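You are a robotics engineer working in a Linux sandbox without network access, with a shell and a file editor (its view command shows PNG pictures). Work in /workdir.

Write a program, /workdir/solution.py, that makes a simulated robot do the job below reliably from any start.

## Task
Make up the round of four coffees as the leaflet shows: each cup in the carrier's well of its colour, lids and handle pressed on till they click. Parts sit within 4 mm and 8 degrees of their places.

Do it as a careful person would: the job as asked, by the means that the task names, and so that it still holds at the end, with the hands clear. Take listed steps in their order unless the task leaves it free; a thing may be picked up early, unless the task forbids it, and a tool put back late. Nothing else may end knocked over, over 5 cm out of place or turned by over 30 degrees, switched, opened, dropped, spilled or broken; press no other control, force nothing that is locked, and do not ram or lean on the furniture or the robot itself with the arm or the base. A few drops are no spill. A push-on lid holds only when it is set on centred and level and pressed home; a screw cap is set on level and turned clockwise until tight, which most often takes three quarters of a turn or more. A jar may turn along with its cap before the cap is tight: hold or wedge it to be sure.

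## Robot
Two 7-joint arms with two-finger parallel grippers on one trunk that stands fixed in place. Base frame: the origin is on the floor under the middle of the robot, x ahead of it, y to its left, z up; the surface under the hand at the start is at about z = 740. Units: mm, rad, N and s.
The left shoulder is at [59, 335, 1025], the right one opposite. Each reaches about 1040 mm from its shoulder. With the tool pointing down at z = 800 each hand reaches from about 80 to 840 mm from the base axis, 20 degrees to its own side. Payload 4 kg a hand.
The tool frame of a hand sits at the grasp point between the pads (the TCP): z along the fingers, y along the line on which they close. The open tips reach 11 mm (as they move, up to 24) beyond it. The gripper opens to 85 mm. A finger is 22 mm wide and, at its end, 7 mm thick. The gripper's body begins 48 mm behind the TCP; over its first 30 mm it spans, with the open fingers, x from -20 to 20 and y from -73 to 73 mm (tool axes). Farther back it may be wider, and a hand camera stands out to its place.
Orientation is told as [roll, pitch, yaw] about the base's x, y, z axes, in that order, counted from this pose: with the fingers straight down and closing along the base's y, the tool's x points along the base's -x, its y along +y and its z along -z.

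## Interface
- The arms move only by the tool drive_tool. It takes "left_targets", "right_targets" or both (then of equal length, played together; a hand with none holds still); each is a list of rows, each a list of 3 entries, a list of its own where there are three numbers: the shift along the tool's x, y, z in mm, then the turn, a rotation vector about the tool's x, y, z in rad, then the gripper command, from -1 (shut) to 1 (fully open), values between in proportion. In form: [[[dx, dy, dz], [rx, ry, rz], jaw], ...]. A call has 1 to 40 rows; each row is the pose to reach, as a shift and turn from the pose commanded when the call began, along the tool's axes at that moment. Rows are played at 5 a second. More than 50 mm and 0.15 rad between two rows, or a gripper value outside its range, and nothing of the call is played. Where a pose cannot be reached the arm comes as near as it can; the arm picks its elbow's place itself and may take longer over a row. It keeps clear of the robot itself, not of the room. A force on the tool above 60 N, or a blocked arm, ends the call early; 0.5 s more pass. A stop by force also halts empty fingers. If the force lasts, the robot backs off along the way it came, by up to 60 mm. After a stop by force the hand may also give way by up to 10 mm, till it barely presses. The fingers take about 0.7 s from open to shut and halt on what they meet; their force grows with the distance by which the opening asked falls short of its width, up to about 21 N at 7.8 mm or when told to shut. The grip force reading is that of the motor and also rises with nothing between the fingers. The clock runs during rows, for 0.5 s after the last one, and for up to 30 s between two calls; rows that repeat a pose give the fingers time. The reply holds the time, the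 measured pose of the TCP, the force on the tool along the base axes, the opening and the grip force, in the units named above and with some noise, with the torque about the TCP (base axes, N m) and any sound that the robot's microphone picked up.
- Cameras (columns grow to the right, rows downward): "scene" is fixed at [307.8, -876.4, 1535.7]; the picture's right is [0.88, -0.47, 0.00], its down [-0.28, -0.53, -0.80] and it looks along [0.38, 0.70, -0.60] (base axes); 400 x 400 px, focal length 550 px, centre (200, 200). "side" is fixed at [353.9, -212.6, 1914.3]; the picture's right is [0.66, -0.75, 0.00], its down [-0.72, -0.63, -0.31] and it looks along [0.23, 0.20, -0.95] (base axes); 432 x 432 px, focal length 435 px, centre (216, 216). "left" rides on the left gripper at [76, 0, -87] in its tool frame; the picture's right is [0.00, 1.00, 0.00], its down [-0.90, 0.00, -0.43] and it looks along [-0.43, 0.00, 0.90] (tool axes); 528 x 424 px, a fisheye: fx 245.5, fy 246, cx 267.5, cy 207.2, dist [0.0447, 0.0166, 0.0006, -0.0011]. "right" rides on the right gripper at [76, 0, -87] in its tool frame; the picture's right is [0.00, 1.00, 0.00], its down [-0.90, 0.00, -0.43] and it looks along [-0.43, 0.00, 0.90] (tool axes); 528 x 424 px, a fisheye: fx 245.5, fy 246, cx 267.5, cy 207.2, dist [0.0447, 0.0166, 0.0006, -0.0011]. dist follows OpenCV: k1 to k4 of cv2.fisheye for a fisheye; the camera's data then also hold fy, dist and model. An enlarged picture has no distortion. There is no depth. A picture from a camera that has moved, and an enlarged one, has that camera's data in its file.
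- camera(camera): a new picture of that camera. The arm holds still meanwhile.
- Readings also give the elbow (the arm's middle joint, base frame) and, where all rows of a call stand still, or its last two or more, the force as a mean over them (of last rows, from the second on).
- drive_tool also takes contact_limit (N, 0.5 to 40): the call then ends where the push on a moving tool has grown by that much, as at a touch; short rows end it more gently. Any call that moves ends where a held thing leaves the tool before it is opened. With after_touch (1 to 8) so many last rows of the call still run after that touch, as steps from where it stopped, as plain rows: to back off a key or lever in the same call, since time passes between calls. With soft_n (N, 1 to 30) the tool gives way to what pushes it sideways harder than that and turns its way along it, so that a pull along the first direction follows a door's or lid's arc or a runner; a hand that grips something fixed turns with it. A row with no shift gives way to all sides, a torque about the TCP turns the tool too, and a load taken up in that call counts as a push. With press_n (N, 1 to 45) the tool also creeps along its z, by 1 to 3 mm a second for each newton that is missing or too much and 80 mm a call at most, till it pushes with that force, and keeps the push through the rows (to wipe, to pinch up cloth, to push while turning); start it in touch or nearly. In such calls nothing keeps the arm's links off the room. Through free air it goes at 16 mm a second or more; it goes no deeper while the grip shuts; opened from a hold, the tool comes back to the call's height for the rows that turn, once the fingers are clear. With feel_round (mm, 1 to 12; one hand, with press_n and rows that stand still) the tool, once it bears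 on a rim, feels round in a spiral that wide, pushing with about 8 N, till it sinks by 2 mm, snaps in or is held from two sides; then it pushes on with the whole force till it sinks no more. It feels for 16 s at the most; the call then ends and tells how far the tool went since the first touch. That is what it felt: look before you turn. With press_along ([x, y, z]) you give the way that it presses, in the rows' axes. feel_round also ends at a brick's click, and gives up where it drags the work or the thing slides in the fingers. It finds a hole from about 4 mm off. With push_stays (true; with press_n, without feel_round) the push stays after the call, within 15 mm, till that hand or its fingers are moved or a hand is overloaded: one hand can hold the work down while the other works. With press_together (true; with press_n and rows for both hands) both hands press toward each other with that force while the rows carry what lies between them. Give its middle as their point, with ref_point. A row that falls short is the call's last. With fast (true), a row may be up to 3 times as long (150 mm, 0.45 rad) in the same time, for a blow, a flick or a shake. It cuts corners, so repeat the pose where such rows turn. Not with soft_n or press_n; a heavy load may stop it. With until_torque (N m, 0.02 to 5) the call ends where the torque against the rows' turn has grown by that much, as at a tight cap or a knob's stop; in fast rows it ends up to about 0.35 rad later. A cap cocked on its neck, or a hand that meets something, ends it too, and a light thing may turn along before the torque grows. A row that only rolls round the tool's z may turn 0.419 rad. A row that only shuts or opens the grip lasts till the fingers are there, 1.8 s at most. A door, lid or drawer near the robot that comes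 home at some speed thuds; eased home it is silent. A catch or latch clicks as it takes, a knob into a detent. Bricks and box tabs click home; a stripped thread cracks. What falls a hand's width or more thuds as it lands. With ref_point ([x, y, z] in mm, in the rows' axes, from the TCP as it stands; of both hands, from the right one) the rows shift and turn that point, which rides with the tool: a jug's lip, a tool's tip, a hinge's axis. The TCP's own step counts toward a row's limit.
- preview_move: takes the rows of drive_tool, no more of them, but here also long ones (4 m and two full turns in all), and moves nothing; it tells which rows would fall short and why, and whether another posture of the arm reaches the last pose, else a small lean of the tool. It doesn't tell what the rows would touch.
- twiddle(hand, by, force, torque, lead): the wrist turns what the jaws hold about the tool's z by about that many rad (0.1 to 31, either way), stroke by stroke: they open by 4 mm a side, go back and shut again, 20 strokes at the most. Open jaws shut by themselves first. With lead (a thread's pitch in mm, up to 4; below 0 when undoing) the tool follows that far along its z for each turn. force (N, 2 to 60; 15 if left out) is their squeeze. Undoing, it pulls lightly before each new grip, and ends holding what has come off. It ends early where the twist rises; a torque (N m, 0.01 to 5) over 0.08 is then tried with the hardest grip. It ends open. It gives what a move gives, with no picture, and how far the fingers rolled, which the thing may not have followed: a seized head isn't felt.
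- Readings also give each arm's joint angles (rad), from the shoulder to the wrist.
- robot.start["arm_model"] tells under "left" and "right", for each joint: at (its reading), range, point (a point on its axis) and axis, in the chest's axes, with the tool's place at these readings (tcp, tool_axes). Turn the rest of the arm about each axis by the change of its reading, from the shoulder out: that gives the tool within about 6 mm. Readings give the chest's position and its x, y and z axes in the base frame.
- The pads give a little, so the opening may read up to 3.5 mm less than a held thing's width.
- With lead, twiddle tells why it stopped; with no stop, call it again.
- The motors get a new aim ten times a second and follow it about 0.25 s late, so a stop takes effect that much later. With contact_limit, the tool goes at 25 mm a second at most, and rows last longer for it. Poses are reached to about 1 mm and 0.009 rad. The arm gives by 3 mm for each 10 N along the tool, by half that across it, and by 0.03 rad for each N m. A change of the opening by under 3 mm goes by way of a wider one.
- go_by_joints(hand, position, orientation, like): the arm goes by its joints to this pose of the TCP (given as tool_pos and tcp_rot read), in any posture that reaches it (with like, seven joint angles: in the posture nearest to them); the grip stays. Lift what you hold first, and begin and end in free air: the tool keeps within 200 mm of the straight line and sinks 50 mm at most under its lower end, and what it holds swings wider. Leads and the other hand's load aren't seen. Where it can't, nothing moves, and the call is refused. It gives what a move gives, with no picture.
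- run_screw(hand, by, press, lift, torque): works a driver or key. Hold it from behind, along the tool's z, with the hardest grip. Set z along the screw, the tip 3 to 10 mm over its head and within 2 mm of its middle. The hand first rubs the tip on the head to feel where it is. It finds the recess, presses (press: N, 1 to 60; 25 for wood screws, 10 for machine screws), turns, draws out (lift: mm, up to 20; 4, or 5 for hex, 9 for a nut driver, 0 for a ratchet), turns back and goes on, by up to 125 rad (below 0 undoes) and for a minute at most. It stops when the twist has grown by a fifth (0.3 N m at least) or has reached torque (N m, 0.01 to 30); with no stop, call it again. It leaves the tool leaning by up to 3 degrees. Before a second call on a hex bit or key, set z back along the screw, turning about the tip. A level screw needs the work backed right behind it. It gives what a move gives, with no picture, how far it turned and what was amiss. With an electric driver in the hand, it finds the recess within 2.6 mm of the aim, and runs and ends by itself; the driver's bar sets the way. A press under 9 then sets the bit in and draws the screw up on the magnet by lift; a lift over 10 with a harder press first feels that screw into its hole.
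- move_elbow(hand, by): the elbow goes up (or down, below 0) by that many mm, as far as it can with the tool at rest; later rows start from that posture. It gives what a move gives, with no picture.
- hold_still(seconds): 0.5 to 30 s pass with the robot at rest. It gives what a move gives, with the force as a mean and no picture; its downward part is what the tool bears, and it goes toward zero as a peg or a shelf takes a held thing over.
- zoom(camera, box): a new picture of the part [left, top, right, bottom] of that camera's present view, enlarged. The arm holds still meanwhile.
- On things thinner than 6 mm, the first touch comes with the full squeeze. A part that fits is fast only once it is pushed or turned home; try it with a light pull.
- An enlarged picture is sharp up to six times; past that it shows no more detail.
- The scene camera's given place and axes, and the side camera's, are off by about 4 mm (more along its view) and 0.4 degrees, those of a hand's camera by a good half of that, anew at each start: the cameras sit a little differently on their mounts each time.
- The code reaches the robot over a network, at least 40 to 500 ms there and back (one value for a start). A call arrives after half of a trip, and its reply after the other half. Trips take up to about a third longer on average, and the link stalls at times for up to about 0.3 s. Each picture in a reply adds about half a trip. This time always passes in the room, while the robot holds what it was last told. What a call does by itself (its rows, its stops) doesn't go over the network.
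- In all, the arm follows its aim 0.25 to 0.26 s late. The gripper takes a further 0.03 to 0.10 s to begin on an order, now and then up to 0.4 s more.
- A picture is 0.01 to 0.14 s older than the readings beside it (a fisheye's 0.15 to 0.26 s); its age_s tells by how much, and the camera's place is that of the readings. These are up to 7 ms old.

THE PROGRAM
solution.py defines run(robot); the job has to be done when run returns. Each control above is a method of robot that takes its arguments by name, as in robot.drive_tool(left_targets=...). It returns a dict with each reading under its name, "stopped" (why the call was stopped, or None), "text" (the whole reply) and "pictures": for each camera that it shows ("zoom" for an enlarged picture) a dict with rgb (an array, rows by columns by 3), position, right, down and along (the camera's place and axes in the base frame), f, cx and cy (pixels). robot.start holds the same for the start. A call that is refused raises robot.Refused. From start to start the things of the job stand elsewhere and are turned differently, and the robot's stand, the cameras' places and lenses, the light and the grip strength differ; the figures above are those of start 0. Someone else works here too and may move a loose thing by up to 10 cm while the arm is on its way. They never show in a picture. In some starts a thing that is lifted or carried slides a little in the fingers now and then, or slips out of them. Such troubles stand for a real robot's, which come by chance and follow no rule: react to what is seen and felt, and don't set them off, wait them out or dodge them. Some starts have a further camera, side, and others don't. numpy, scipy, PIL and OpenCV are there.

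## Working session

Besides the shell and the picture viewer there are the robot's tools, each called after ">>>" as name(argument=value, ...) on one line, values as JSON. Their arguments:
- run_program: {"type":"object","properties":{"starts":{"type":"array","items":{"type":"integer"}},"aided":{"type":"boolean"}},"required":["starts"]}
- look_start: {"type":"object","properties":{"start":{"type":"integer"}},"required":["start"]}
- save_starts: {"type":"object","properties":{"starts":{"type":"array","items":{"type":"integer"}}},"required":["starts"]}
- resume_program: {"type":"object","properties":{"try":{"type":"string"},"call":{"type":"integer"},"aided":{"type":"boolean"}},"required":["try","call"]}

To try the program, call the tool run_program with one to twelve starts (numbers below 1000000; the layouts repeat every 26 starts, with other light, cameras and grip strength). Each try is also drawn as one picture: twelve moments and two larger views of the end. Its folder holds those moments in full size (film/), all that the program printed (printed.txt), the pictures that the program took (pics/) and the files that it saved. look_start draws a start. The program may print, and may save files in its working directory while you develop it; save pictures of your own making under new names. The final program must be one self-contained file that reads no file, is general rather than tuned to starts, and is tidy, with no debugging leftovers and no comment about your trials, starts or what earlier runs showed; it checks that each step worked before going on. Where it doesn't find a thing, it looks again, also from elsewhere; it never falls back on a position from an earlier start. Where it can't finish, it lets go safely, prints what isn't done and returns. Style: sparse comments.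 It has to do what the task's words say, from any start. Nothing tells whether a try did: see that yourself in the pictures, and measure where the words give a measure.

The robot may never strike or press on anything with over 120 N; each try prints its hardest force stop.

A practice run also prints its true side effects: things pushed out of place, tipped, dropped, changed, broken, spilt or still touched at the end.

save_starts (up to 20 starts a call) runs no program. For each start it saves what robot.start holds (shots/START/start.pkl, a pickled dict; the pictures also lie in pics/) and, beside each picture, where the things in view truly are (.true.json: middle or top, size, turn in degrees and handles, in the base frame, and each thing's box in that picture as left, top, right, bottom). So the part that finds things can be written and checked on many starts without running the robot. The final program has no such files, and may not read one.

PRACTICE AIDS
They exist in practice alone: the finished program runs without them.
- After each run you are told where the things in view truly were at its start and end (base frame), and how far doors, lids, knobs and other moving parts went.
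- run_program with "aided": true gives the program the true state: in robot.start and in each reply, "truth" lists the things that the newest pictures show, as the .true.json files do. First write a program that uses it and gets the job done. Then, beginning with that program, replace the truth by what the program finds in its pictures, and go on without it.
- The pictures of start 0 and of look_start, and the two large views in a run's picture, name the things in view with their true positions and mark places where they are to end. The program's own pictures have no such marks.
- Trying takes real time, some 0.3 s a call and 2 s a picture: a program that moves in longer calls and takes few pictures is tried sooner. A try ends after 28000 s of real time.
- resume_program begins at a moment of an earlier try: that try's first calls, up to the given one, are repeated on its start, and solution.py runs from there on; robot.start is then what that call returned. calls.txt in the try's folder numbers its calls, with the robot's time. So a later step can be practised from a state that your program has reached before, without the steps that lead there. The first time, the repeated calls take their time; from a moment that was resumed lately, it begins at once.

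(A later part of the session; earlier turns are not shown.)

```bash
cd /workdir && wc -l dev/* && cat build.sh tr.sh && cat dev/10_core.py dev/20_view.py dev/22_things.py
```

```text
  274 dev/10_core.py
   98 dev/20_view.py
  261 dev/22_things.py
  108 dev/24_fit.py
  211 dev/26_search.py
  222 dev/30_plan.py
  451 dev/40_job.py
   80 dev/90_debug.py
   55 dev/base.py
   21 dev/cam.py
   31 dev/collect1.py
   27 dev/collect2.py
   69 dev/data.py
    6 dev/ed.py
 1914 total
cd /workdir; cat dev/[1-4][0-9]_*.py > solution.py; [ "$1" = final ] || cat dev/90_debug.py >> solution.py; python3 -m pyflakes solution.py 2>/dev/null; python3 -c "import solution"; wc -l solution.py
# usage: tr.sh RUN from to  (call numbers)
awk -v a=${2:-0} -v b=${3:-99999} '{n=substr($1,2)+0} n>=a && n<=b' /workdir/runs/$1/trace.txt | sed -e 's/the force on the tool changed by as much as was asked.*heard/touch heard/' -e 's/  */ /g' -e 's/ true tilt/ tt/' -e 's/stopped: stopped in row/row/' -e 's/heard: None//' -e 's/drive_tool//' | cut -c1-${W:-150}
"""Makes up the coffee round: four cups into their wells, four lids, then the handle.

Lengths are in mm and angles in rad, in the base frame unless a name says otherwise.
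"""
from collections import namedtuple
from contextlib import suppress
from itertools import islice

import cv2
import numpy as np
from scipy.optimize import least_squares
from scipy.spatial import ConvexHull
from scipy.spatial.transform import Rotation

UP = np.array([0.0, 0.0, 1.0])
FINGERS_DOWN = np.diag([-1.0, 1.0, -1.0])
SIDE = {'left': 1, 'right': -1}
FULL_OPENING = 85.0

Pose = namedtuple('Pose', 'p R')


class Setback(Exception):
    """A step did not work out; it may be tried again after a new look."""


def turn(vector):
    return Rotation.from_rotvec(vector).as_matrix()


def turn_of(matrix):
    return Rotation.from_matrix(matrix).as_rotvec()


def spin(yaw):
    return turn(np.multiply.outer(yaw, UP))


def wrap(angle, period=2 * np.pi):
    return (angle + period / 2) % period - period / 2


def unit(v):
    return v / np.maximum(np.linalg.norm(v, axis=-1, keepdims=True), 1e-9)


def aim(yaw, tilt=0.0):
    """Tool axes. A positive tilt takes the camera under the hand, a negative one over it."""
    return spin(yaw) @ turn(np.multiply.outer(tilt, [0.0, -1.0, 0.0])) @ FINGERS_DOWN


def yaw_of(R):
    return np.arctan2(-R[..., 0, 1], R[..., 1, 1])


def shifted(pose, by):
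    return Pose(pose.p + by, pose.R)


def backed(tool, by):
    return shifted(tool, -by * tool.R[..., 2])


def upturned(pose):
    return pose.R[2, 2] < -0.7


def compose(a, b):
    return Pose(a.p + (a.R @ b.p[..., None])[..., 0], a.R @ b.R)


def inverse(a):
    return Pose(-a.R.T @ a.p, a.R.T)


def place(pose, points):
    return points @ np.swapaxes(pose.R, -1, -2) + pose.p[..., None, :]


def sweep(a, b, yaw_change=None, least=2):
    """Closely spaced poses from a to b, turning about the vertical by yaw_change."""
    if yaw_change is None:
        yaw_change = wrap(yaw_of(b.R) - yaw_of(a.R))
    rest = turn_of(a.R.T @ spin(-yaw_change) @ b.R)
    count = least + int(max(np.linalg.norm(b.p - a.p) / 8, (abs(yaw_change) + np.linalg.norm(rest)) / 0.05))
    t = np.linspace(0, 1, count)
    return Pose(a.p + np.outer(t, b.p - a.p), spin(t * yaw_change) @ a.R @ turn(np.outer(t, rest)))


def pick(path, index):
    return Pose(path.p[index], path.R[index])


def paced(path, step, swing=0.125, ramp=2):
    """Poses along a path, one for each row, with a soft start and end."""
    angles = np.linalg.norm(turn_of(np.swapaxes(path.R[:-1], 1, 2) @ path.R[1:]), axis=1)
    lengths = np.linalg.norm(np.diff(path.p, axis=0), axis=1)
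    reached = np.concatenate([[0], np.cumsum(np.maximum(lengths / step, angles / swing) + 1e-9)])
    speeds = np.convolve(np.ones(int(np.ceil(reached[-1]))), np.ones(ramp))
    at = np.interp(np.cumsum(speeds) / speeds.sum() * reached[-1], reached, np.arange(len(reached)))
    i = np.minimum(at.astype(int), len(reached) - 2)
    t = (at - i)[:, None]
    return Pose(path.p[i] + t * (path.p[i + 1] - path.p[i]),
                path.R[i] @ turn(t * turn_of(np.swapaxes(path.R[i], 1, 2) @ path.R[i + 1])))


def tip_length(opening):
    """How far the fingertips reach beyond the TCP."""
    return np.sqrt(57.15 ** 2 - (opening / 2 - 5.5) ** 2) - 32.6


def box_corners(xs, ys, zs):
    return np.array([[x, y, z] for x in xs for y in ys for z in zs], float)


def hand_blocks(opening):
    """The fingers and the palm as convex blocks of eight corners, in tool axes."""
    half, tip = opening / 2, tip_length(opening)
    blocks = [box_corners((-20, 20), (-38, 38), (-80, -48))]
    for s in (-1, 1):
        blocks.append(box_corners((-11, 11), (s * half, s * (half + 7)), (tip - 38, tip)))
        for low, high in (((13.5, half + 7, half + 11, tip - 24), (13.5, half - 2, half + 25, tip - 44)),
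                          ((14.0, half + 10, half + 26, tip - 44), (14.0, 38, 72, -78)),
                          ((19.5, half - 3, half + 11, tip - 42), (19.5, 6, 20, -80))):
            blocks.append(np.array([[x * end[0], s * y, end[3]]
                                    for x in (-1, 1) for end in (low, high) for y in end[1:3]]))
    return blocks


class Link:
    """The connection to the robot; keeps the newest readings and counts clicks."""

    def __init__(self, robot):
        self.robot = robot
        self.readings = dict(robot.start)
        self.clicks = 0

    def call(self, control, **arguments):
        try:
            reply = getattr(self.robot, control)(**arguments)
        except self.robot.Refused as refusal:
            raise Setback(f'{control} was refused: {refusal}') from None
        self.readings.update(reply)
        sound = str(reply.get('heard', ''))
        self.clicks += 'snap' in sound or 'click' in sound
        return reply


class Arm:
    def __init__(self, link, name):
        self.link, self.name, self.side = link, name, SIDE[name]
        model = link.readings['arm_model'][name]
        points = np.array(model['point'])
        self.shoulder = points[1] + link.readings['chest position']
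        self.upper_arm = np.linalg.norm(points[3] - points[1])
        self.forearm = np.linalg.norm(points[5] - points[3])
        self.hand_length = np.linalg.norm(model['tcp'] - points[5])
        self.ordered = self.pose
        self.jaw = min(self.opening, FULL_OPENING)
        self.mount_error, self.calibrated = np.zeros(6), False
        self.resting_place = Pose(np.array([470.0, 540.0 * self.side, 1080.0]), aim(np.pi + 0.4 * self.side))
        self.load = self.hold = self.taken_from = None
        self.setbacks = 0

    def reading(self, what):
        return np.array(self.link.readings[f'{self.name}_{what}'], float)

    @property
    def pose(self):
        return Pose(self.reading('tool_pos'),
                    Rotation.from_euler('xyz', self.reading('tcp_rot')).as_matrix() @ FINGERS_DOWN)

    @property
    def opening(self):
        return float(self.reading('opening'))

    @property
    def lost_load(self):
        return self.load is not None and self.opening < self.load.WIDTH - 8

    def posture(self, poses):
        """With the elbow up: spare reach, joints 5, 6 and 7."""
        x, y, z = np.moveaxis(poses.R, -1, 0)
        span = poses.p - self.hand_length * z - self.shoulder
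        d = np.linalg.norm(span, axis=-1, keepdims=True)
        out = span / d
        lift = unit(UP - out * out[..., 2:])
        along = np.clip((self.forearm ** 2 + d ** 2 - self.upper_arm ** 2) / (2 * d * self.forearm), -1, 1)
        forearm = along * out - np.sqrt(1 - along ** 2) * lift
        hinge = np.cross(lift, out)
        spare = np.minimum(self.upper_arm + self.forearm - d[..., 0], d[..., 0] - 290)
        twist = np.arctan2((z * hinge).sum(-1), (z * np.cross(hinge, forearm)).sum(-1))
        bend = np.arccos(np.clip((forearm * z).sum(-1), -1, 1))
        roll = -self.side * np.arctan2((forearm * y).sum(-1), (forearm * x).sum(-1))
        return spare, twist, bend, roll

    def strain(self, poses):
        """A cost for awkward postures, infinite for those out of reach."""
        spare, twist, bend, roll = self.posture(poses)
        within = (spare > 10) & (bend > 0.3) & (bend < 1.92) & (abs(twist) < 1.9) & (abs(roll) < 2.75)
        cost = sum(np.maximum(excess, 0) ** 2 for excess in (
            (45 - spare) / 35, (0.7 - bend) / 0.35, (bend - 1.7) / 0.25, (abs(twist) - 1.2) / 0.7,
            (abs(roll) - 1.7) / 0.7))
        return np.where(within, cost, np.inf)

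    def rows(self, poses):
        start = self.ordered
        shifts, turns = (poses.p - start.p) @ start.R, turn_of(start.R.T @ poses.R)
        for i in range(1, len(turns)):
            other_way = turns[i] - 2 * np.pi * unit(turns[i])
            if np.linalg.norm(other_way - turns[i - 1]) < np.linalg.norm(turns[i] - turns[i - 1]):
                turns[i] = other_way
        jaw = float(np.clip(2 * self.jaw / FULL_OPENING - 1, -1, 1))
        return [[shift.tolist(), vector.tolist(), jaw] for shift, vector in zip(shifts, turns)]

    def can_follow(self, path):
        """Asks the robot itself whether the path is within its reach."""
        marks = np.unique(np.linspace(0, len(path.p) - 1, min(38, len(path.p))).round().astype(int))
        reply = self.link.call('preview_move', **{f'{self.name}_targets': self.rows(pick(path, marks))})
        return 'fall short' not in reply['text']

    def play(self, poses, **options):
        """Plays one row for each pose. Returns False if a touch ended the move early."""
        while len(poses.p):
            far = np.linalg.norm(turn_of(self.ordered.R.T @ poses.R), axis=1) > 2.9
            count = min(40, np.argmax(far) if far.any() else len(far))
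            part, poses = pick(poses, slice(count)), pick(poses, slice(count, None))
            reply = self.link.call('drive_tool', **{f'{self.name}_targets': self.rows(part)}, **options)
            if 'out of reach' in reply['text']:
                self.ordered = self.pose
                raise Setback(f'the {self.name} arm fell short')
            if reply['stopped']:
                self.ordered = self.pose
                return False
            self.ordered = pick(part, -1)
        return True

    def follow(self, path, step=45, ramp=2):
        if not self.play(paced(path, step, ramp=ramp)):
            raise Setback(f'the {self.load.name} slipped out' if self.lost_load else f'the {self.name} arm was stopped')
        if np.linalg.norm(self.pose.p - self.ordered.p) > 4:
            self.ordered = self.pose

    def move(self, pose, step=45):
        self.follow(sweep(self.ordered, pose), step)

    def rise(self, by, step=25):
        self.move(shifted(self.ordered, by * UP), step)

    def go_by_joints(self, pose, like):
        angles = Rotation.from_matrix(pose.R @ FINGERS_DOWN).as_euler('xyz')
        self.link.call('go_by_joints', hand=self.name, position=pose.p.tolist(), orientation=angles.tolist(), like=like)
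        self.ordered = self.pose

    def feel(self, by, limit, step=5):
        """Moves slowly till the push grows by limit. Returns True if it did."""
        path = sweep(self.ordered, shifted(self.ordered, by))
        return not self.play(paced(path, step, ramp=1), contact_limit=limit)

    def set_jaw(self, opening):
        self.jaw = opening
        self.play(pick(sweep(self.ordered, self.ordered), [0, 0, 0]))

    def settle(self, pose, point=np.zeros(3), tolerance=0.5):
        """Corrects the arm's sag and friction till a point on the tool is where pose has it."""
        self.move(pose, 20)
        for _ in range(4):
            now = self.pose
            miss = pose.p + pose.R @ point - now.p - now.R @ point
            lean = turn_of(pose.R @ now.R.T)
            if np.linalg.norm(miss * [1, 1, 0.5]) < tolerance and np.linalg.norm(lean) < 0.012:
                break
            R = turn(0.8 * lean) @ self.ordered.R
            self.play(Pose((self.ordered.p + 0.8 * miss + (self.ordered.R - R) @ point)[None], R[None]))


COLOURS = ('red', 'green', 'blue', 'yellow')
# Hue, its spread and the saturation from which a colour counts.
TINTS = {'red': (0.0, 0.42, 0.2), 'green': (2.45, 0.6, 0.12), 'blue': (3.8, 0.5, 0.22), 'yellow': (0.85, 0.35, 0.22)}
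NOMINAL_TABLE = 740.0
CAMERA_MOUNT = np.array([76.0, 0.0, -87.0])


def ramp(value, start, end):
    return np.clip((value - start) / (end - start), 0, 1)


def grid(xs, ys, zs):
    return np.stack(np.meshgrid(xs, ys, zs), -1).reshape(-1, 3).astype(float)


class View:
    """One picture with its camera. Colours are taken relative to the table's."""

    def __init__(self, picture, arm=None, white=None):
        self.data, self.arm = picture, arm
        self.rgb = np.asarray(picture['rgb'], np.float32)
        axes = Rotation.from_matrix(np.array([picture[k] for k in ('right', 'down', 'along')]).T).as_matrix()
        self.given = Pose(np.array(picture['position'], float), axes)
        self.blocked = np.zeros(self.rgb.shape[:2], np.uint8)
        if picture.get('model') == 'fisheye':
            rows, columns = np.indices(self.blocked.shape)
            self.blocked[np.hypot(columns - picture['cx'], rows - picture['cy']) > 1.12 * picture['f']] = 1
        if arm:
            self.tool = arm.pose
            self.given = Pose(self.tool.p + self.tool.R @ CAMERA_MOUNT, axes)
            self.block_hand(arm.opening)
        self.white = self.table_colour() if white is None else white
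        self.channels = self.split()

    @property
    def camera(self):
        if not self.arm:
            return self.given
        return compose(self.given, Pose(self.arm.mount_error[:3], turn(self.arm.mount_error[3:])))

    def project(self, points):
        camera, data = self.camera, self.data
        local = (points - camera.p) @ camera.R
        if data.get('model') == 'fisheye':
            radius = np.hypot(local[..., 0], local[..., 1]) + 1e-9
            angle = np.minimum(np.arctan2(radius, local[..., 2]), 1.7)
            scale = angle * np.polyval([*data['dist'][::-1], 1], angle ** 2) / radius
        else:
            scale = 1 / np.maximum(local[..., 2], 1e-3)
        focal = [data['f'], data.get('fy', data['f'])]
        return local[..., :2] * scale[..., None] * focal + [data['cx'] - 0.5, data['cy'] - 0.5]

    def block_hand(self, opening):
        grow = max(1, round(self.data['f'] * 0.022))
        for block in hand_blocks(opening):
            outline = np.concatenate([block, (block[:, None] + block[None]).reshape(-1, 3) / 2])
            pixels = np.clip(self.project(place(self.tool, outline)), -5000, 5000)
            hull = cv2.convexHull(pixels.round().astype(np.int32))
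            cv2.fillConvexPoly(self.blocked, hull, 1)
            cv2.polylines(self.blocked, [hull], True, 1, 2 * grow)

    def read(self, image, pixels, outside=0):
        flat = np.asarray(pixels, np.float32).reshape(-1, 2)
        padded = np.concatenate([flat, np.zeros((-len(flat) % 512 or 512, 2), np.float32)]).reshape(-1, 512, 2)
        values = cv2.remap(image, padded, None, cv2.INTER_LINEAR, borderMode=cv2.BORDER_CONSTANT, borderValue=outside)
< truncated lines 361-364 >
....blocked, pixels, 1) == 0

    def table_colour(self):
        pixels = self.project(grid(np.arange(330, 850, 8), np.arange(-500, 500, 8), NOMINAL_TABLE))
        colours = self.read(self.rgb, pixels[self.sees(pixels)])
        if len(colours) < 50:
            colours = self.rgb.reshape(-1, 3)
        return np.median(colours[colours.sum(1) >= np.quantile(colours.sum(1), 0.4)], axis=0) + 1e-3

    def split(self):
        """Contrasts for finding edges, and shares from 0 to 1 for telling what is where."""
        r, g, b = np.moveaxis(self.rgb / self.white, -1, 0).astype(np.float32)
        grey = (r + g + b) / 3
        channels = {'grey': grey, 'bright': np.max([r, g, b], axis=0),
                    'red': r - g, 'green': 2 * (g - r), 'blue': b - r, 'yellow': (r + g) / 2 - b}
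        u, v = r - (g + b) / 2, 0.866 * (g - b)
        saturation, hue = np.hypot(u, v) / (grey + 0.2), np.arctan2(v, u)
        for colour, (middle, spread, least) in TINTS.items():
            channels['is ' + colour] = (ramp(saturation, 0.75 * least, 1.25 * least)
                                        * ramp(abs(wrap(hue - middle)), spread + 0.1, spread - 0.1))
        channels['coloured'] = np.max([channels['is ' + colour] for colour in COLOURS], axis=0)
        channels['plain'] = 1 - channels['coloured']
        channels['dark'] = ramp(grey, 0.78, 0.58) * channels['plain']
        channels['pale'] = ramp(grey, 0.55, 0.75) * channels['plain']
        channels['light'] = cv2.blur(grey, (9, 9))
        channels['burnt'] = np.float32(self.rgb[..., 1] > 244)
        channels['bare'] = cv2.erode(ramp(grey, 0.62, 0.8) * channels['plain'], np.ones((4, 4)))
        return channels


YAWS = np.linspace(0, 2 * np.pi, 32, endpoint=False)

Edge = namedtuple('Edge', 'points outward channel profile trust', defaults=[1.0])
Probe = namedtuple('Probe', 'points normals channel')


def circle(radius, z=0.0, count=32, at=(0, 0)):
    angles = np.linspace(0, 2 * np.pi, count, endpoint=False)
    return np.stack([at[0] + radius * np.cos(angles), at[1] + radius * np.sin(angles), np.full(count, z)], 1)


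def lathe(*profile, count=32, at=(0, 0)):
    return np.concatenate([circle(radius, z, count, at) for radius, z in profile])


def ring_probe(channel, profile, count, rise, at=(0, 0)):
    """Points round an axis whose surface faces outward, and upward by rise."""
    return Probe(lathe(*profile, count=count, at=at), unit(lathe(*[(1, rise)] * len(profile), count=count)), channel)


def facing_out(points, tangents, centre, eye):
    across = unit(np.cross(tangents, points - eye))
    return across * np.sign(((points - centre) * across).sum(1, keepdims=True))


def ring_edge(radius, z, eye, at=(0, 0)):
    points, centre = circle(radius, z, 48, at), np.array([*at, z])
    return points, facing_out(points, np.cross(UP, points - centre), centre, eye)


def off_axis(points, eye, z):
    """How far from the axis the eye's rays through the points pass the height z."""
    return np.linalg.norm((points + (eye - points) * (z - points[:, 2:]) / (eye[2] - points[:, 2:]))[:, :2], axis=1)


class Solid:
    """A convex piece of a thing."""

    def __init__(self, points):
        self.points, self.centre = points, points.mean(0)
        self.radius = np.linalg.norm(points - self.centre, axis=1).max()
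        self.planes = np.unique(ConvexHull(points).equations.round(4), axis=0)

    def distance(self, points):
        return (points @ self.planes[:, :3].T + self.planes[:, 3]).max(-1)

    def overlaps(self, points, eye, behind=False):
        """Which points it hides from the eye; with behind, also those that it lies behind."""
        start = self.planes[:, :3] @ eye + self.planes[:, 3] + 0.3
        rate = (points - eye) @ self.planes[:, :3].T + 1e-9
        enter = np.where(rate < 0, -start / rate, 0).max(-1)
        leave = np.where(rate > 0, -start / rate, 9 if behind else 1).min(-1)
        return enter < leave

    def outline(self, eye, spacing=2.5):
        axes = np.linalg.svd((self.centre - eye)[None])[2]
        local = (self.points - eye) @ axes.T
        corners = self.points[cv2.convexHull(np.float32(1000 * local[:, 1:] / local[:, :1]), returnPoints=False)[:, 0]]
        sides = np.roll(corners, -1, axis=0) - corners
        ends = np.cumsum(np.linalg.norm(np.cross(sides, axes[0]), axis=1))
        at = np.interp(np.arange(spacing / 2, ends[-1], spacing), [0, *ends], np.arange(len(ends) + 1))
        side = at.astype(int)
        points = corners[side] + (at - side)[:, None] * sides[side]
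        return points, facing_out(points, sides[side], self.centre, eye)


def grip_at(R, edge, corner, width):
    """The tool pose that has an edge of the shut fingertips, given by its x, at corner."""
    return Pose(corner - R @ [edge, 0, tip_length(width)], R)


class Thing:
    """Something on the table. Its shape is given in its own frame, with z along its axis.

    levels: the heights over the table at which its origin may rest; stances: how it may stand there.
    marks: what a picture shows round its origin in any stance; turned_marks: what depends on the stance.
    leeway: how far a fit may shift and turn it; LEAN: how far it may lean, standing on an edge.
    grips: tool poses in its frame, each with a cost.
    PLAY: how far it usually swings between the pads, leans toward one of them and rolls about its axis.
    Heights over its seat: at ENTRY it meets the seat's rim, under SEATED it is in, and it is lowered to DEPTH,
    or till the push is TOUCH. NUDGES: at how many spots that is tried.
    """
    solids, marks, turned_marks, grips = [], [], [], []
    levels, stances, symmetries, overturns = [0], np.eye(3)[None], np.eye(3)[None], []
    SIDESTEP, LEAST_SUPPORT, LEAN = 55.0, 0.45, 0

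    def __init__(self, name, pose=None):
        self.name, self.pose, self.sure = name, pose, False

    @property
    def points(self):
        return np.concatenate([solid.points for solid in self.solids])

    def silhouette(self, eye, solids, spacing=2.5):
        parts = []
        for solid in solids:
            points, outward = solid.outline(eye, spacing)
            free = np.ones(len(points), bool)
            for other in self.solids:
                if other is not solid:
                    free &= ~other.overlaps(points + np.multiply.outer([0, 2], outward), eye, behind=True).any(0)
            parts.append((points[free], outward[free]))
        return [np.concatenate(part) for part in zip(*parts)]

    def edges(self, eye):
        return [Edge(*self.silhouette(eye, self.solids), 'bright', 'rise')]

    def perches(self, scene):
        """Places off the table where its origin may be."""
        return np.zeros((0, 3))

    def merges_with(self, other):
        """Whether its outline is lost in front of the other thing."""
        return False

    def hides(self, points, eye, behind=False):
        points, eye = (points - self.pose.p) @ self.pose.R, (eye - self.pose.p) @ self.pose.R
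        return np.any([solid.overlaps(points, eye, behind) for solid in self.solids], axis=0)

    def distance(self, points, within=40):
        points = (points - self.pose.p) @ self.pose.R
        distances = np.full(points.shape[:-1], float(within))
        for solid in self.solids:
            near = ((points - solid.centre) ** 2).sum(-1) < (solid.radius + within) ** 2
            distances[near] = np.minimum(distances[near], solid.distance(points[near]))
        return distances


class Carrier(Thing):
    """Origin on the table, under the socket; the handle's bar belongs along x."""
    CORNERS = dict(zip(COLOURS, np.array([(-1, 1), (1, 1), (-1, -1), (1, -1)])))
    WELLS = {colour: 45.8 * corner for colour, corner in CORNERS.items()}
    FLOOR, WELL_TOP, SOCKET_FLOOR = 6.5, 31.0, 10.0
    plate = Solid(np.concatenate([lathe((34.8, 0), (34.8, 6), at=49.2 * corner) for corner in CORNERS.values()]))
    wells = {colour: Solid(lathe((27.8, 6), (27.3, 31), at=at)) for colour, at in WELLS.items()}
    solids = [plate, Solid(lathe((11.3, 6), (11.3, 26))), *wells.values()]
    marks = [[Probe(circle(15, 25, 5), UP, 'dark')], [Probe(circle(66, 25, 23), UP, 'coloured')]]
    turned_marks = [[ring_probe('is ' + colour, [(25.5, 26)], 7, 0.5, at) for colour, at in WELLS.items()],
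                    [ring_probe('dark', [(50, 6), (75, 6)], 4, 0.8)],
                    [Probe(np.concatenate(grid(93, (-35, 0, 35), 0) @ spin(np.arange(4) * np.pi / 2)), UP, 'pale')]]
    stances = spin(np.arange(0, 2 * np.pi, 0.13))
    leeway = (6, 6, 3, 0, 0, 0.1)

    def edges(self, eye):
        edges = [Edge(*self.silhouette(eye, [self.plate]), 'grey', 'rise')]
        for colour, well in self.wells.items():
            edges.append(Edge(*well.outline(eye), colour, 'fall'))
            edges.append(Edge(*ring_edge(22.4, self.WELL_TOP, eye, self.WELLS[colour]), 'bright', 'rise'))
        return edges


class Cup(Thing):
    """Origin in the middle of the rim."""
    HEIGHT, WIDTH, OPENING, RELEASE, LEAN = 54.0, 51.0, 76.0, 66.0, 0.08
    ENTRY, SEATED, DEPTH, TOUCH, NUDGES = 24.5, 13.0, -4.0, 2.5, 1
    PLAY = (0, 0.03, 0)
    solids = [Solid(lathe((18.2, -52), (26, -1)))]
    levels, symmetries = [54, 71], spin(YAWS)
    leeway = (6, 6, 8, 0, 0, 0)
    # High on the pads the rim is held securely; the fingertips then land on the well just before the cup does.
    grips = [(Pose(12 * aim(0, -tilt)[:, 2], aim(0, -tilt)), 1.5 * tilt) for tilt in (0, 0.15, 0.3, 0.45, 0.6, 0.75)]

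    def __init__(self, colour, pose=None):
        super().__init__(f'{colour} cup', pose)
        self.colour = colour
        self.marks = [[ring_probe('is ' + colour, [(21.5, -25)], 6, -0.3)],
                      [ring_probe('is ' + colour, [(23, -10), (18, -42)], 9, -0.3)],
                      [Probe(circle(14, 0, 6), UP, 'plain')], [Probe(circle(50, -25, 8), UP, 'plain')]]

    def edges(self, eye):
        points, outward = self.solids[0].outline(eye)
        wall = (points[:, 2] < -6) & (off_axis(points, eye, 0) > 28)
        coffee, ashore = ring_edge(21.5, -21.6, eye)
        through_mouth = off_axis(coffee, eye, 0) < 22.5
        near, onto_near = ring_edge(24.25, -1, eye)
        far, onto_far = ring_edge(24.5, 0, eye)
        over_coffee, over_wall = off_axis(near, eye, -21.6) < 20, off_axis(far, eye, -10) > 25.5
        return [Edge(*ring_edge(25.9, -0.5, eye), 'grey', 'ridge', 0.4),
                Edge(near[over_coffee], onto_near[over_coffee], 'grey', 'rise', 1.3),
                Edge(far[over_wall], onto_far[over_wall], 'grey', 'rise'),
                Edge(points[wall], outward[wall], self.colour, 'fall'),
                Edge(coffee[through_mouth], ashore[through_mouth], 'grey', 'rise', 0.4)]

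    def perches(self, scene):
        if not scene.carrier.pose:
            return super().perches(scene)
        return scene.well(self) + grid((-4, 0, 4), (-4, 0, 4), 0)


class Lid(Thing):
    """Origin in its middle. One that has fallen may lie upside down."""
    WIDTH, OPENING, RELEASE, LEAST_SUPPORT, OVER_RIM = 57.0, 73.0, 70.0, 0.62, 1.8
    ENTRY, SEATED, DEPTH, TOUCH, NUDGES = 6.0, 2.7, -6.0, 2.5, 5
    PLAY = (0, 0, 0)
    solids = [Solid(lathe((28.1, -7.8), (28.25, 0.2))), Solid(lathe((25.4, 0.2), (24.45, 7.8)))]
    marks = [[Probe(circle(10, 2, 3), UP, 'dark')], [Probe(circle(23, 0, 10), UP, 'dark')],
             [ring_probe('pale', [(38, -7.8)], 14, 0.8)]]
    levels, symmetries, overturns = [7.8], spin(YAWS), [np.diag([-1.0, 1.0, -1.0])]
    leeway = (6, 6, 5, 0, 0, 0)
    grips = [(grip_at(aim(0, -tilt), -11, np.array([11 - 6 * ramp(tilt, 0, 0.45), 0, -7]), 57), 3 * tilt)
             for tilt in (0, 0.15, 0.3, 0.45, 0.6, 0.75)]

    def edges(self, eye):
        def far_arc(radius, z, profile):
            points, outward = ring_edge(radius, z, eye)
            far = (unit(points * [1, 1, 0]) * unit(eye - points)).sum(1) < -0.2
            return Edge(points[far], outward[far], 'grey', profile)

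        return [*super().edges(eye), far_arc(19.3, 7.8, 'rise') if eye[2] > 0 else far_arc(26.3, -1, 'fall')]

    def perches(self, scene):
        rims = [cup.pose.p for cup in scene.riders if isinstance(cup, Cup)]
        return np.reshape(rims, (-1, 3)) + self.OVER_RIM * UP

    def merges_with(self, other):
        return isinstance(other, (Lid, Handle))


class Handle(Thing):
    """Origin at the pin's tip; the bar lies along x. Lying on the table, y points up."""
    WIDTH, OPENING, RELEASE, BAR_OPENING, LEAST_SUPPORT, SIDESTEP = 16.0, 36.0, 30.0, 44.0, 0.62, 0
    ENTRY, SEATED, DEPTH, TOUCH, NUDGES = 16.0, 10.0, 2.0, 4.0, 11
    PLAY = (0.04, 0, 0.08)
    LYING, FACE = turn([np.pi / 2, 0, 0]), np.array([0.0, 1.0, 0.0])
    solids = [Solid(lathe((5, 0), (6, 1.5), (6, 16))), Solid(lathe((8, 16), (8, 105))),
              Solid(np.concatenate([box_corners((-38 + a, 38 - a), (-8 + b, 8 - b), (105 + c, 121 - c))
                                    for a, b, c in ((0, 3, 3), (3, 0, 3), (3, 3, 0), (1.2, 1.2, 1.2))]))]
    marks = [[Probe(grid(0, 0, 0), FACE, 'dark')], [Probe(circle(17, -4, 8) @ LYING, FACE, 'pale')]]
    turned_marks = [[Probe(grid(0, 0, (20, 50, 80, 110)), FACE, 'dark')],
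                    [Probe(grid((-32, -16, 16, 32), 0, 111), FACE, 'dark')],
                    [Probe(np.concatenate([grid((-19, 19), -4, (5, 35, 65, 88)), grid(0, -4, 130)]), FACE, 'pale')]]
    levels = [8]
    stances = spin(np.arange(0, 2 * np.pi, 0.07)) @ LYING
    leeway = (6, 6, 1.5, 0, 0, 0.08)
    grips = [(grip_at(turn([-np.pi / 2, 0, 0]) @ aim(np.pi / 2, tilt), 11, np.array([0, -6.8, 77]), 16), cost)
             for tilt, cost in ((0.45, 0), (0.56, 0), (0.66, 0.3))]
    bar_grips = [(Pose(113 * UP - 15 * aim(yaw, tilt)[:, 2], aim(yaw, tilt)), 3 * abs(tilt))
                 for yaw in (0, np.pi) for tilt in (-0.4, -0.2, 0, 0.2, 0.4)]

    def edges(self, eye):
        return [Edge(*self.silhouette(eye, self.solids[:1], 1.0), 'bright', 'rise'),
                Edge(*self.silhouette(eye, self.solids[1:]), 'bright', 'rise')]

    def merges_with(self, other):
        return isinstance(other, Lid)


class Leaflet(Thing):
    """Origin in the middle of its lower edge; it leans back along x. Known by its two lowest drawings."""
    SHEET = turn([0, 0.57, 0]).T
    FACE = np.array([-1.0, 0.0, 0.0]) @ SHEET
    solids = [Solid(np.concatenate([grid((-6, 195), (-212, 212), (0, 8)), grid((148, 195), (-212, 212), 268)]))]
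    marks = [[Probe(grid(0, (-115, -90), (33, 57)) @ SHEET, FACE, 'dark')],
             [Probe(grid(0, (-30, 30), (25, 60)) @ SHEET, FACE, 'pale')]]
    turned_marks = [[Probe(grid(0, (-125, -79), (22, 68)) @ SHEET, FACE, 'dark')],
                    [Probe(grid(0, (-150, -54, 0, 45, 165), (20, 45, 70)) @ SHEET, FACE, 'pale'),
                     Probe(grid(0, (-120, -85), (3, 100)) @ SHEET, FACE, 'pale')],
                    [Probe(np.array([[0, 103, 68], [0, 128, 48], [0, 78, 50], [0, 100, 40]]) @ SHEET, FACE, 'dark')]]
    stances = spin(np.arange(-0.4, 0.41, 0.04))
```

```bash
cd /workdir && cat dev/24_fit.py dev/26_search.py
```

```text
Match = namedtuple('Match', 'view points trust pixels normals scales weights')
Fit = namedtuple('Fit', 'pose support count')


def trace(view, points, outward, edge, reach):
    """Looks across an expected edge, by up to reach, for the real one."""
    at = view.project(points)
    normals = view.project(points + outward) - at
    scales = np.linalg.norm(normals, axis=1) + 1e-6
    normals /= scales[:, None]
    gap = int(np.clip(round(np.median(scales) * (3.2 if edge.profile == 'ridge' else 1.2)), 3, 12))
    spans = np.maximum(reach * scales, 1.8)
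    count = int(2 * min(spans.max(), 60)) + 1
    steps = 0.5 * np.arange(-count - gap, count + gap + 1)
    line = view.read(view.channels[edge.channel], at[:, None] + normals[:, None] * steps[:, None])
    line = cv2.GaussianBlur(line, (0, 0), 1.0 + 0.12 * gap, sigmaY=0.01)
    inside, middle, outside = line[:, :-2 * gap], line[:, gap:-gap], line[:, 2 * gap:]
    if edge.profile == 'ridge':
        response = 2.5 * (middle - np.maximum(inside, outside)) + 0.25 * abs(inside - outside)
    else:
        response = (outside - inside) * (1 if edge.profile == 'rise' else -1)
    steps = steps[gap:-gap]
    peaks = (response[:, 1:-1] >= response[:, :-2]) & (response[:, 1:-1] > response[:, 2:])
    liking = np.where(peaks, response[:, 1:-1], 0) * np.maximum(1 - 0.8 * (steps[1:-1] / spans[:, None]) ** 2, 0)
    best, rows = liking.argmax(1) + 1, np.arange(len(at))
    before, peak, after = (response[rows, best + k] for k in (-1, 0, 1))
    offsets = steps[best] + np.clip(0.25 * (after - before) / (2 * peak - before - after + 1e-9), -0.5, 0.5)
    weights = np.clip(liking.max(1) / (0.1 * np.clip(view.read(view.channels['light'], at), 0.35, 1)) - 0.3, 0, 1)
    seen = view.sees(at - 2 * normals) & view.sees(at + 2 * normals)
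    burnt = view.read(view.channels['burnt'], at[:, None] + normals[:, None] * np.c_[[-gap / 2, 0, gap / 2]])
    seen &= (weights > 0.5) | (burnt.mean(1) < 0.6)
    return at + offsets[:, None] * normals, normals, scales, weights, seen


def match(thing, pose, view, reach, others=()):
    eye = view.camera.p
    found = []
    for edge in thing.edges((eye - pose.p) @ pose.R):
        points, outward = place(pose, edge.points), edge.outward @ pose.R.T
        if len(points):
            *traced, seen = trace(view, points, outward, edge, reach)
            for other in others:
                seen &= ~other.hides(points + outward, eye, behind=thing.merges_with(other))
            found.append([column[seen] for column in (edge.points, np.full(len(seen), edge.trust), *traced)])
    return Match(view, *(np.concatenate(column) for column in zip(*found)))


def misses(found, pose):
    """Distances between the expected and the real edges, in units of what is usual."""
    pixels = ((found.view.project(place(pose, found.points)) - found.pixels) * found.normals).sum(1)
    return pixels / np.hypot(0.3, 0.2 * found.scales)


def softened(found, pose, width):
    error = misses(found, pose) / width
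    return found.trust * found.weights * np.sign(error) * np.sqrt(np.log1p(error ** 2))


def support(found, pose):
    """The share of the expected edges that the picture bears out."""
    return (found.trust * found.weights * (abs(misses(found, pose)) < 2.5)).sum() / (found.trust.sum() + 1e-9)


def moved(pose, change):
    return Pose(pose.p + change[:3], turn(change[3:]) @ pose.R)


def fit(thing, guess, views, leeway, reach=6, others=()):
    """Lays a thing's edges onto those in the views. leeway: how far it may shift (3) and turn (3)."""
    freedoms = np.diag(leeway) if np.ndim(leeway) == 1 else leeway
    freedoms = freedoms[np.any(freedoms, axis=1)]
    amounts = np.zeros(len(freedoms))
    for span in (reach, reach, reach / 2, 2, 1.5):
        matches = [match(thing, moved(guess, amounts @ freedoms), view, span, others) for view in views]

        def residuals(amounts):
            pose = moved(guess, amounts @ freedoms)
            return np.concatenate([amounts, *(softened(found, pose, span / 1.5) for found in matches)])

        amounts = least_squares(residuals, amounts, method='lm', max_nfev=60, xtol=1e-3, ftol=1e-3).x
    pose = moved(guess, amounts @ freedoms)
    return Fit(pose, min(support(found, pose) for found in matches), sum(len(found.points) for found in matches))


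def calibrate(arm, carrier, views, others, height_doubt):
    """Finds how the hand's camera really sits, from views of the carrier from several sides."""
    spread = np.array([2.5, 2.5, 4, 0.005, 0.005, 0.005, 20, 20, height_doubt, 0.2])
    guess = Pose(np.array([*carrier.pose.p[:2], NOMINAL_TABLE]), carrier.pose.R)

    def apply(amounts):
        values = amounts * spread
        arm.mount_error = values[:6]
        return moved(guess, np.array([*values[6:9], 0, 0, values[9]]))

    amounts = np.zeros(len(spread))
    for span in (7, 5, 3, 2, 1.5):
        pose = apply(amounts)
        matches = [match(carrier, pose, view, span, others) for view in views]

        def residuals(amounts):
            pose = apply(amounts)
            return np.concatenate([3 * amounts, *(softened(found, pose, span / 1.5) for found in matches)])

        amounts = least_squares(residuals, amounts, method='lm', max_nfev=150, xtol=1e-3, ftol=1e-4).x
    pose = apply(amounts)
    return Fit(pose, min(support(found, pose) for found in matches), sum(len(found.points) for found in matches))


TABLE_TOP = np.arange(300, 1060, 5), np.arange(-620, 620, 5)


def rate(probes, poses, views):
    """The share of the probes' points that look as they should, for each pose."""
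    total, weight = 0.3 * 0.03, 0.03
    for probe in probes:
        points = place(poses, probe.points)
        normals = np.atleast_2d(probe.normals) @ np.swapaxes(poses.R, -1, -2)
        for view in views:
            rays = view.camera.p - points
            distances = np.sqrt((rays * rays).sum(-1))
            pixels = view.project(points)
            weights = ramp((rays * normals).sum(-1) / distances, 0, 0.25) * view.sees(pixels)
            weights *= np.minimum(view.data['f'] / distances, 0.8) / len(probes)
            total = total + (weights * view.read(view.channels[probe.channel], pixels)).mean(-1)
            weight = weight + weights.mean(-1)
    return total / weight


def merit(result):
    return result.support * (result.count >= 35)


def candidates(thing, spots, views, count):
    """The likeliest poses of a thing, well apart, with their scores."""
    turns = len(thing.stances)
    poses, scores = Pose(spots, np.tile(thing.stances[turns // 2], (len(spots), 1, 1))), np.ones(len(spots))
    for stage, probes in enumerate(thing.marks + thing.turned_marks):
        if stage == len(thing.marks):
            best = np.argsort(-scores)[:40000 // turns]
            poses = Pose(np.repeat(poses.p[best], turns, 0), np.tile(thing.stances, (len(best), 1, 1)))
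            scores = np.repeat(np.sqrt(scores[best]), turns)
        if len(scores):
            scores = scores * rate(probes, poses, views)
            keep = scores > max(0.25 * scores.max(), 0.32 * 0.4 ** stage)
            poses, scores = pick(poses, keep), scores[keep]
    found = []
    while len(found) < count and scores.any():
        best = scores.argmax()
        found.append((pick(poses, best), scores[best]))
        scores = scores * (np.linalg.norm(poses.p - poses.p[best], axis=1) > 16)
    return found


class Scene:
    """What is known about the things on the table."""

    def __init__(self):
        self.table = NOMINAL_TABLE
        self.carrier, self.leaflet, self.handle = Carrier('carrier'), Leaflet('leaflet'), Handle('handle')
        self.cups, self.lids = [Cup(colour) for colour in COLOURS], [Lid('lid') for _ in COLOURS]
        self.things = [self.carrier, self.leaflet, *self.cups, *self.lids, self.handle]
        self.riders, self.views = [], []

    def others(self, *things):
        return [other for other in self.things if other.pose and other not in things]

    def put(self, thing, pose):
        """Notes a new pose; what stands on the carrier goes along with it."""
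        if thing is self.carrier:
            for rider in self.riders:
                rider.pose = compose(pose, compose(inverse(thing.pose), rider.pose))
        thing.pose = pose

    def rests(self, thing, pose):
        """The heights at which a thing's origin may be at that place."""
        perches = thing.perches(self)
        near = perches[np.linalg.norm(perches - pose.p, axis=1) < 18]
        return near[:1, 2] if len(near) else self.table + np.array(thing.levels)

    def locate(self, thing, view, reach):
        """The best fit near a thing's pose. It keeps to the known heights unless the view clearly tells otherwise."""
        others, level = self.others(thing), np.multiply(thing.leeway, [1, 1, 0, 1, 1, 1])

        def resting(pose, height, reach):
            ray = pose.p - view.camera.p
            return fit(thing, shifted(pose, (height - pose.p[2]) * ray / ray[2]), [view], level, reach, others)

        guess = Pose(thing.pose.p, np.eye(3)) if thing.LEAN else thing.pose
        free = fit(thing, guess, [view], thing.leeway, reach, others)
        results = [resting(free.pose, height, 3) for height in self.rests(thing, free.pose)]
        if merit(max(results, key=merit)) < 0.7:
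            results += [resting(guess, height, reach) for height in self.rests(thing, guess)]
        for R in thing.overturns if thing not in self.riders else ():
            pose = Pose(free.pose.p, free.pose.R @ R)
            other_way = resting(pose, self.rests(thing, pose)[0], 6)
            if merit(other_way) > max(map(merit, [*results, free])) + 0.1 * upturned(pose):
                results, free = [other_way], other_way
        doubt = 0.02 * np.linalg.norm(thing.pose.p - view.camera.p) ** 2 / 200 ** 2
        best = max(results, key=lambda result: merit(result) - doubt * (abs(result.pose.p[2] - thing.pose.p[2]) > 8))
        lift = free.pose.p[2] - best.pose.p[2]
        if abs(lift) < 0.04 * np.linalg.norm(free.pose.p - view.camera.p):
            best = best._replace(support=max(merit(best), merit(free)))
        elif 0 < lift < 35 and merit(free) > max(merit(best) + 0.2, 0.65):
            best = free
        if thing.LEAN and merit(best) < 0.68:
            leaning = fit(thing, best.pose, [view], (6, 6, 1, thing.LEAN, thing.LEAN, 0), 6, others)
            if merit(leaning) > max(merit(best) + 0.13, 0.6):
                best = leaning
        return best

    def measure(self, thing, view, reach=6, new_place=False):
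        """Refines the pose from one view. Tells whether the thing was there."""
        best = self.locate(thing, view, reach)
        there = merit(best) >= thing.LEAST_SUPPORT
        if thing is self.handle:
            # Its outline is faint beside its shadow and also fits other straight edges, so its shades count too.
            likeness = np.prod([rate(probes, pick(best.pose, None), [view]) for probes in thing.turned_marks])
            alike = best.count > 70 and best.support + 0.5 * likeness > 0.92
            there = there and alike if new_place else there or alike
        if there:
            self.put(thing, best.pose)
            thing.sure = True
        return there

    def exposure(self, thing, view):
        """How well a view shows the thing where it is taken to be, in pixels a mm."""
        points = place(thing.pose, thing.points[::5])
        seen = view.sees(view.project(points))
        for other in self.others(thing, *(self.riders if thing is self.carrier else ())):
            seen &= ~other.hides(points, view.camera.p)
        return seen.mean() ** 2 * view.data['f'] / np.linalg.norm(thing.pose.p - view.camera.p)

    def find_leaflet(self, views):
        """The leaflet is only kept clear of, so a rough place from a single view will do."""
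        spots = grid(*TABLE_TOP, self.table)
        found = [candidate for view in views for candidate in candidates(self.leaflet, spots, [view], 1)]
        pose, score = max(found, key=lambda candidate: candidate[1], default=(None, 0))
        if score > 0.68:
            self.leaflet.pose = pose
        return score > 0.68

    def find(self, thing, views, near=None):
        """Searches the whole table, or round near. Tells whether the thing was found."""
        if thing is self.leaflet:
            thing.sure = self.find_leaflet(views)
            return thing.sure
        area = TABLE_TOP if near is None else np.add.outer(near[:2], np.arange(-140, 141, 4))
        spots = grid(*area, self.table + np.array(thing.levels))
        for other in self.others(thing, *(self.riders if thing is self.carrier else ())):
            if isinstance(other, (Carrier, Leaflet, type(thing))):
                height = other.pose.p[2] - 3 * isinstance(other, Cup)
                spots = spots[other.distance(spots * [1, 1, 0] + height * UP) > 8]
        if isinstance(thing, Cup):
            spots = np.concatenate([spots, thing.perches(self)])
        before, reach = thing.pose, 13 if thing is self.handle else 8
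        for pose, _ in candidates(thing, spots, views, 6):
            self.put(thing, pose)
            clearest = sorted(views, key=lambda view: -self.exposure(thing, view))[:2]
            if any(self.exposure(thing, view) > 0.25 and self.measure(thing, view, reach, True) for view in clearest):
                return True
        if before:
            self.put(thing, before)
        thing.pose, thing.sure = before, False
        return False

    def track(self, thing, view):
        """Finds a thing where it was, or near there."""
        return self.measure(thing, view) or self.measure(thing, view, 13) or self.find(thing, [view], thing.pose.p)

    def well(self, cup):
        """Where the cup's origin belongs."""
        return self.carrier.pose.p + self.carrier.pose.R @ [*Carrier.WELLS[cup.colour], Carrier.FLOOR + Cup.HEIGHT]

    def measure_seated(self, view):
        """Cups have a little play in their wells."""
        for cup in (rider for rider in self.riders if isinstance(rider, Cup)):
            guess = Pose(self.well(cup), np.eye(3))
            result = fit(cup, guess, [view], (1.5, 1.5, 0, 0, 0, 0), 2.5, self.others(cup))
            if result.count > 60 and result.support > 0.55 and np.linalg.norm(result.pose.p - guess.p) < 2.5:
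                cup.pose = result.pose

    def measure_load(self, arm, view):
        """Measures how the load lies in the fingers; it may have slid or turned between the pads."""
        thing, tool = arm.load, arm.pose
        pose, others = compose(tool, arm.hold), self.others(thing)
        x, y, z = tool.R.T
        shifts = np.pad([4 * x, 0.6 * y, 4 * z], ((0, 0), (0, 3)))
        turns = np.array([[*np.cross(y, pose.p - tool.p - 15 * z), *y],
                          [0, 0, 0, *np.cross(y, pose.R[:, 2])], [0, 0, 0, *pose.R[:, 2]]])
        slides = (0, -1.7, 1.7)

        def refit(play, starts):
            freedoms = np.vstack([shifts, np.c_[list(play)] * turns])
            return max((fit(thing, moved(pose, start @ freedoms[[0, 2, 3]]), [view], freedoms, 5, others)
                        for start in starts), key=lambda result: merit(result) * result.count ** 0.3)

        def credit(result):
            """A glossy lid looks smaller before a dark ground, as if it had slid along the line of sight."""
            in_depth = abs(unit(result.pose.p - pose.p) @ unit(pose.p - view.camera.p)) > 0.9
            return 0 if isinstance(thing, Lid) and in_depth and result.support < 0.93 else merit(result)

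        # The freer a fit is, the more clearly it has to be the better one.
        best = Fit(pose, support(match(thing, pose, view, 1.5, others), pose), 0)
        near = refit(thing.PLAY, grid(0, 0, 0))
        if credit(near) > max(0.55, min(best.support + 0.12, 0.8)):
            best = near
        for play, starts, least, gain in ((thing.PLAY, grid(slides, slides, 0), 0.7, 0.15),
                                          (np.maximum(thing.PLAY, (0.1, 0.05, 0)), grid(*[slides] * 3), 0.8, 0.3)):
            if best.support < 0.68 and credit(far := refit(play, starts)) > max(least, best.support + gain):
                best = far
        thing.pose, arm.hold = best.pose, compose(inverse(tool), best.pose)
        return best

    def carrier_stayed(self, view):
        """Whether what the view shows of the carrier and its riders is still in place."""
        matches = [match(thing, thing.pose, view, 2.5, self.others(thing)) for thing in (self.carrier, *self.riders)]
        return sum(found.trust @ (found.weights - 0.72) for found in matches) > 0
```

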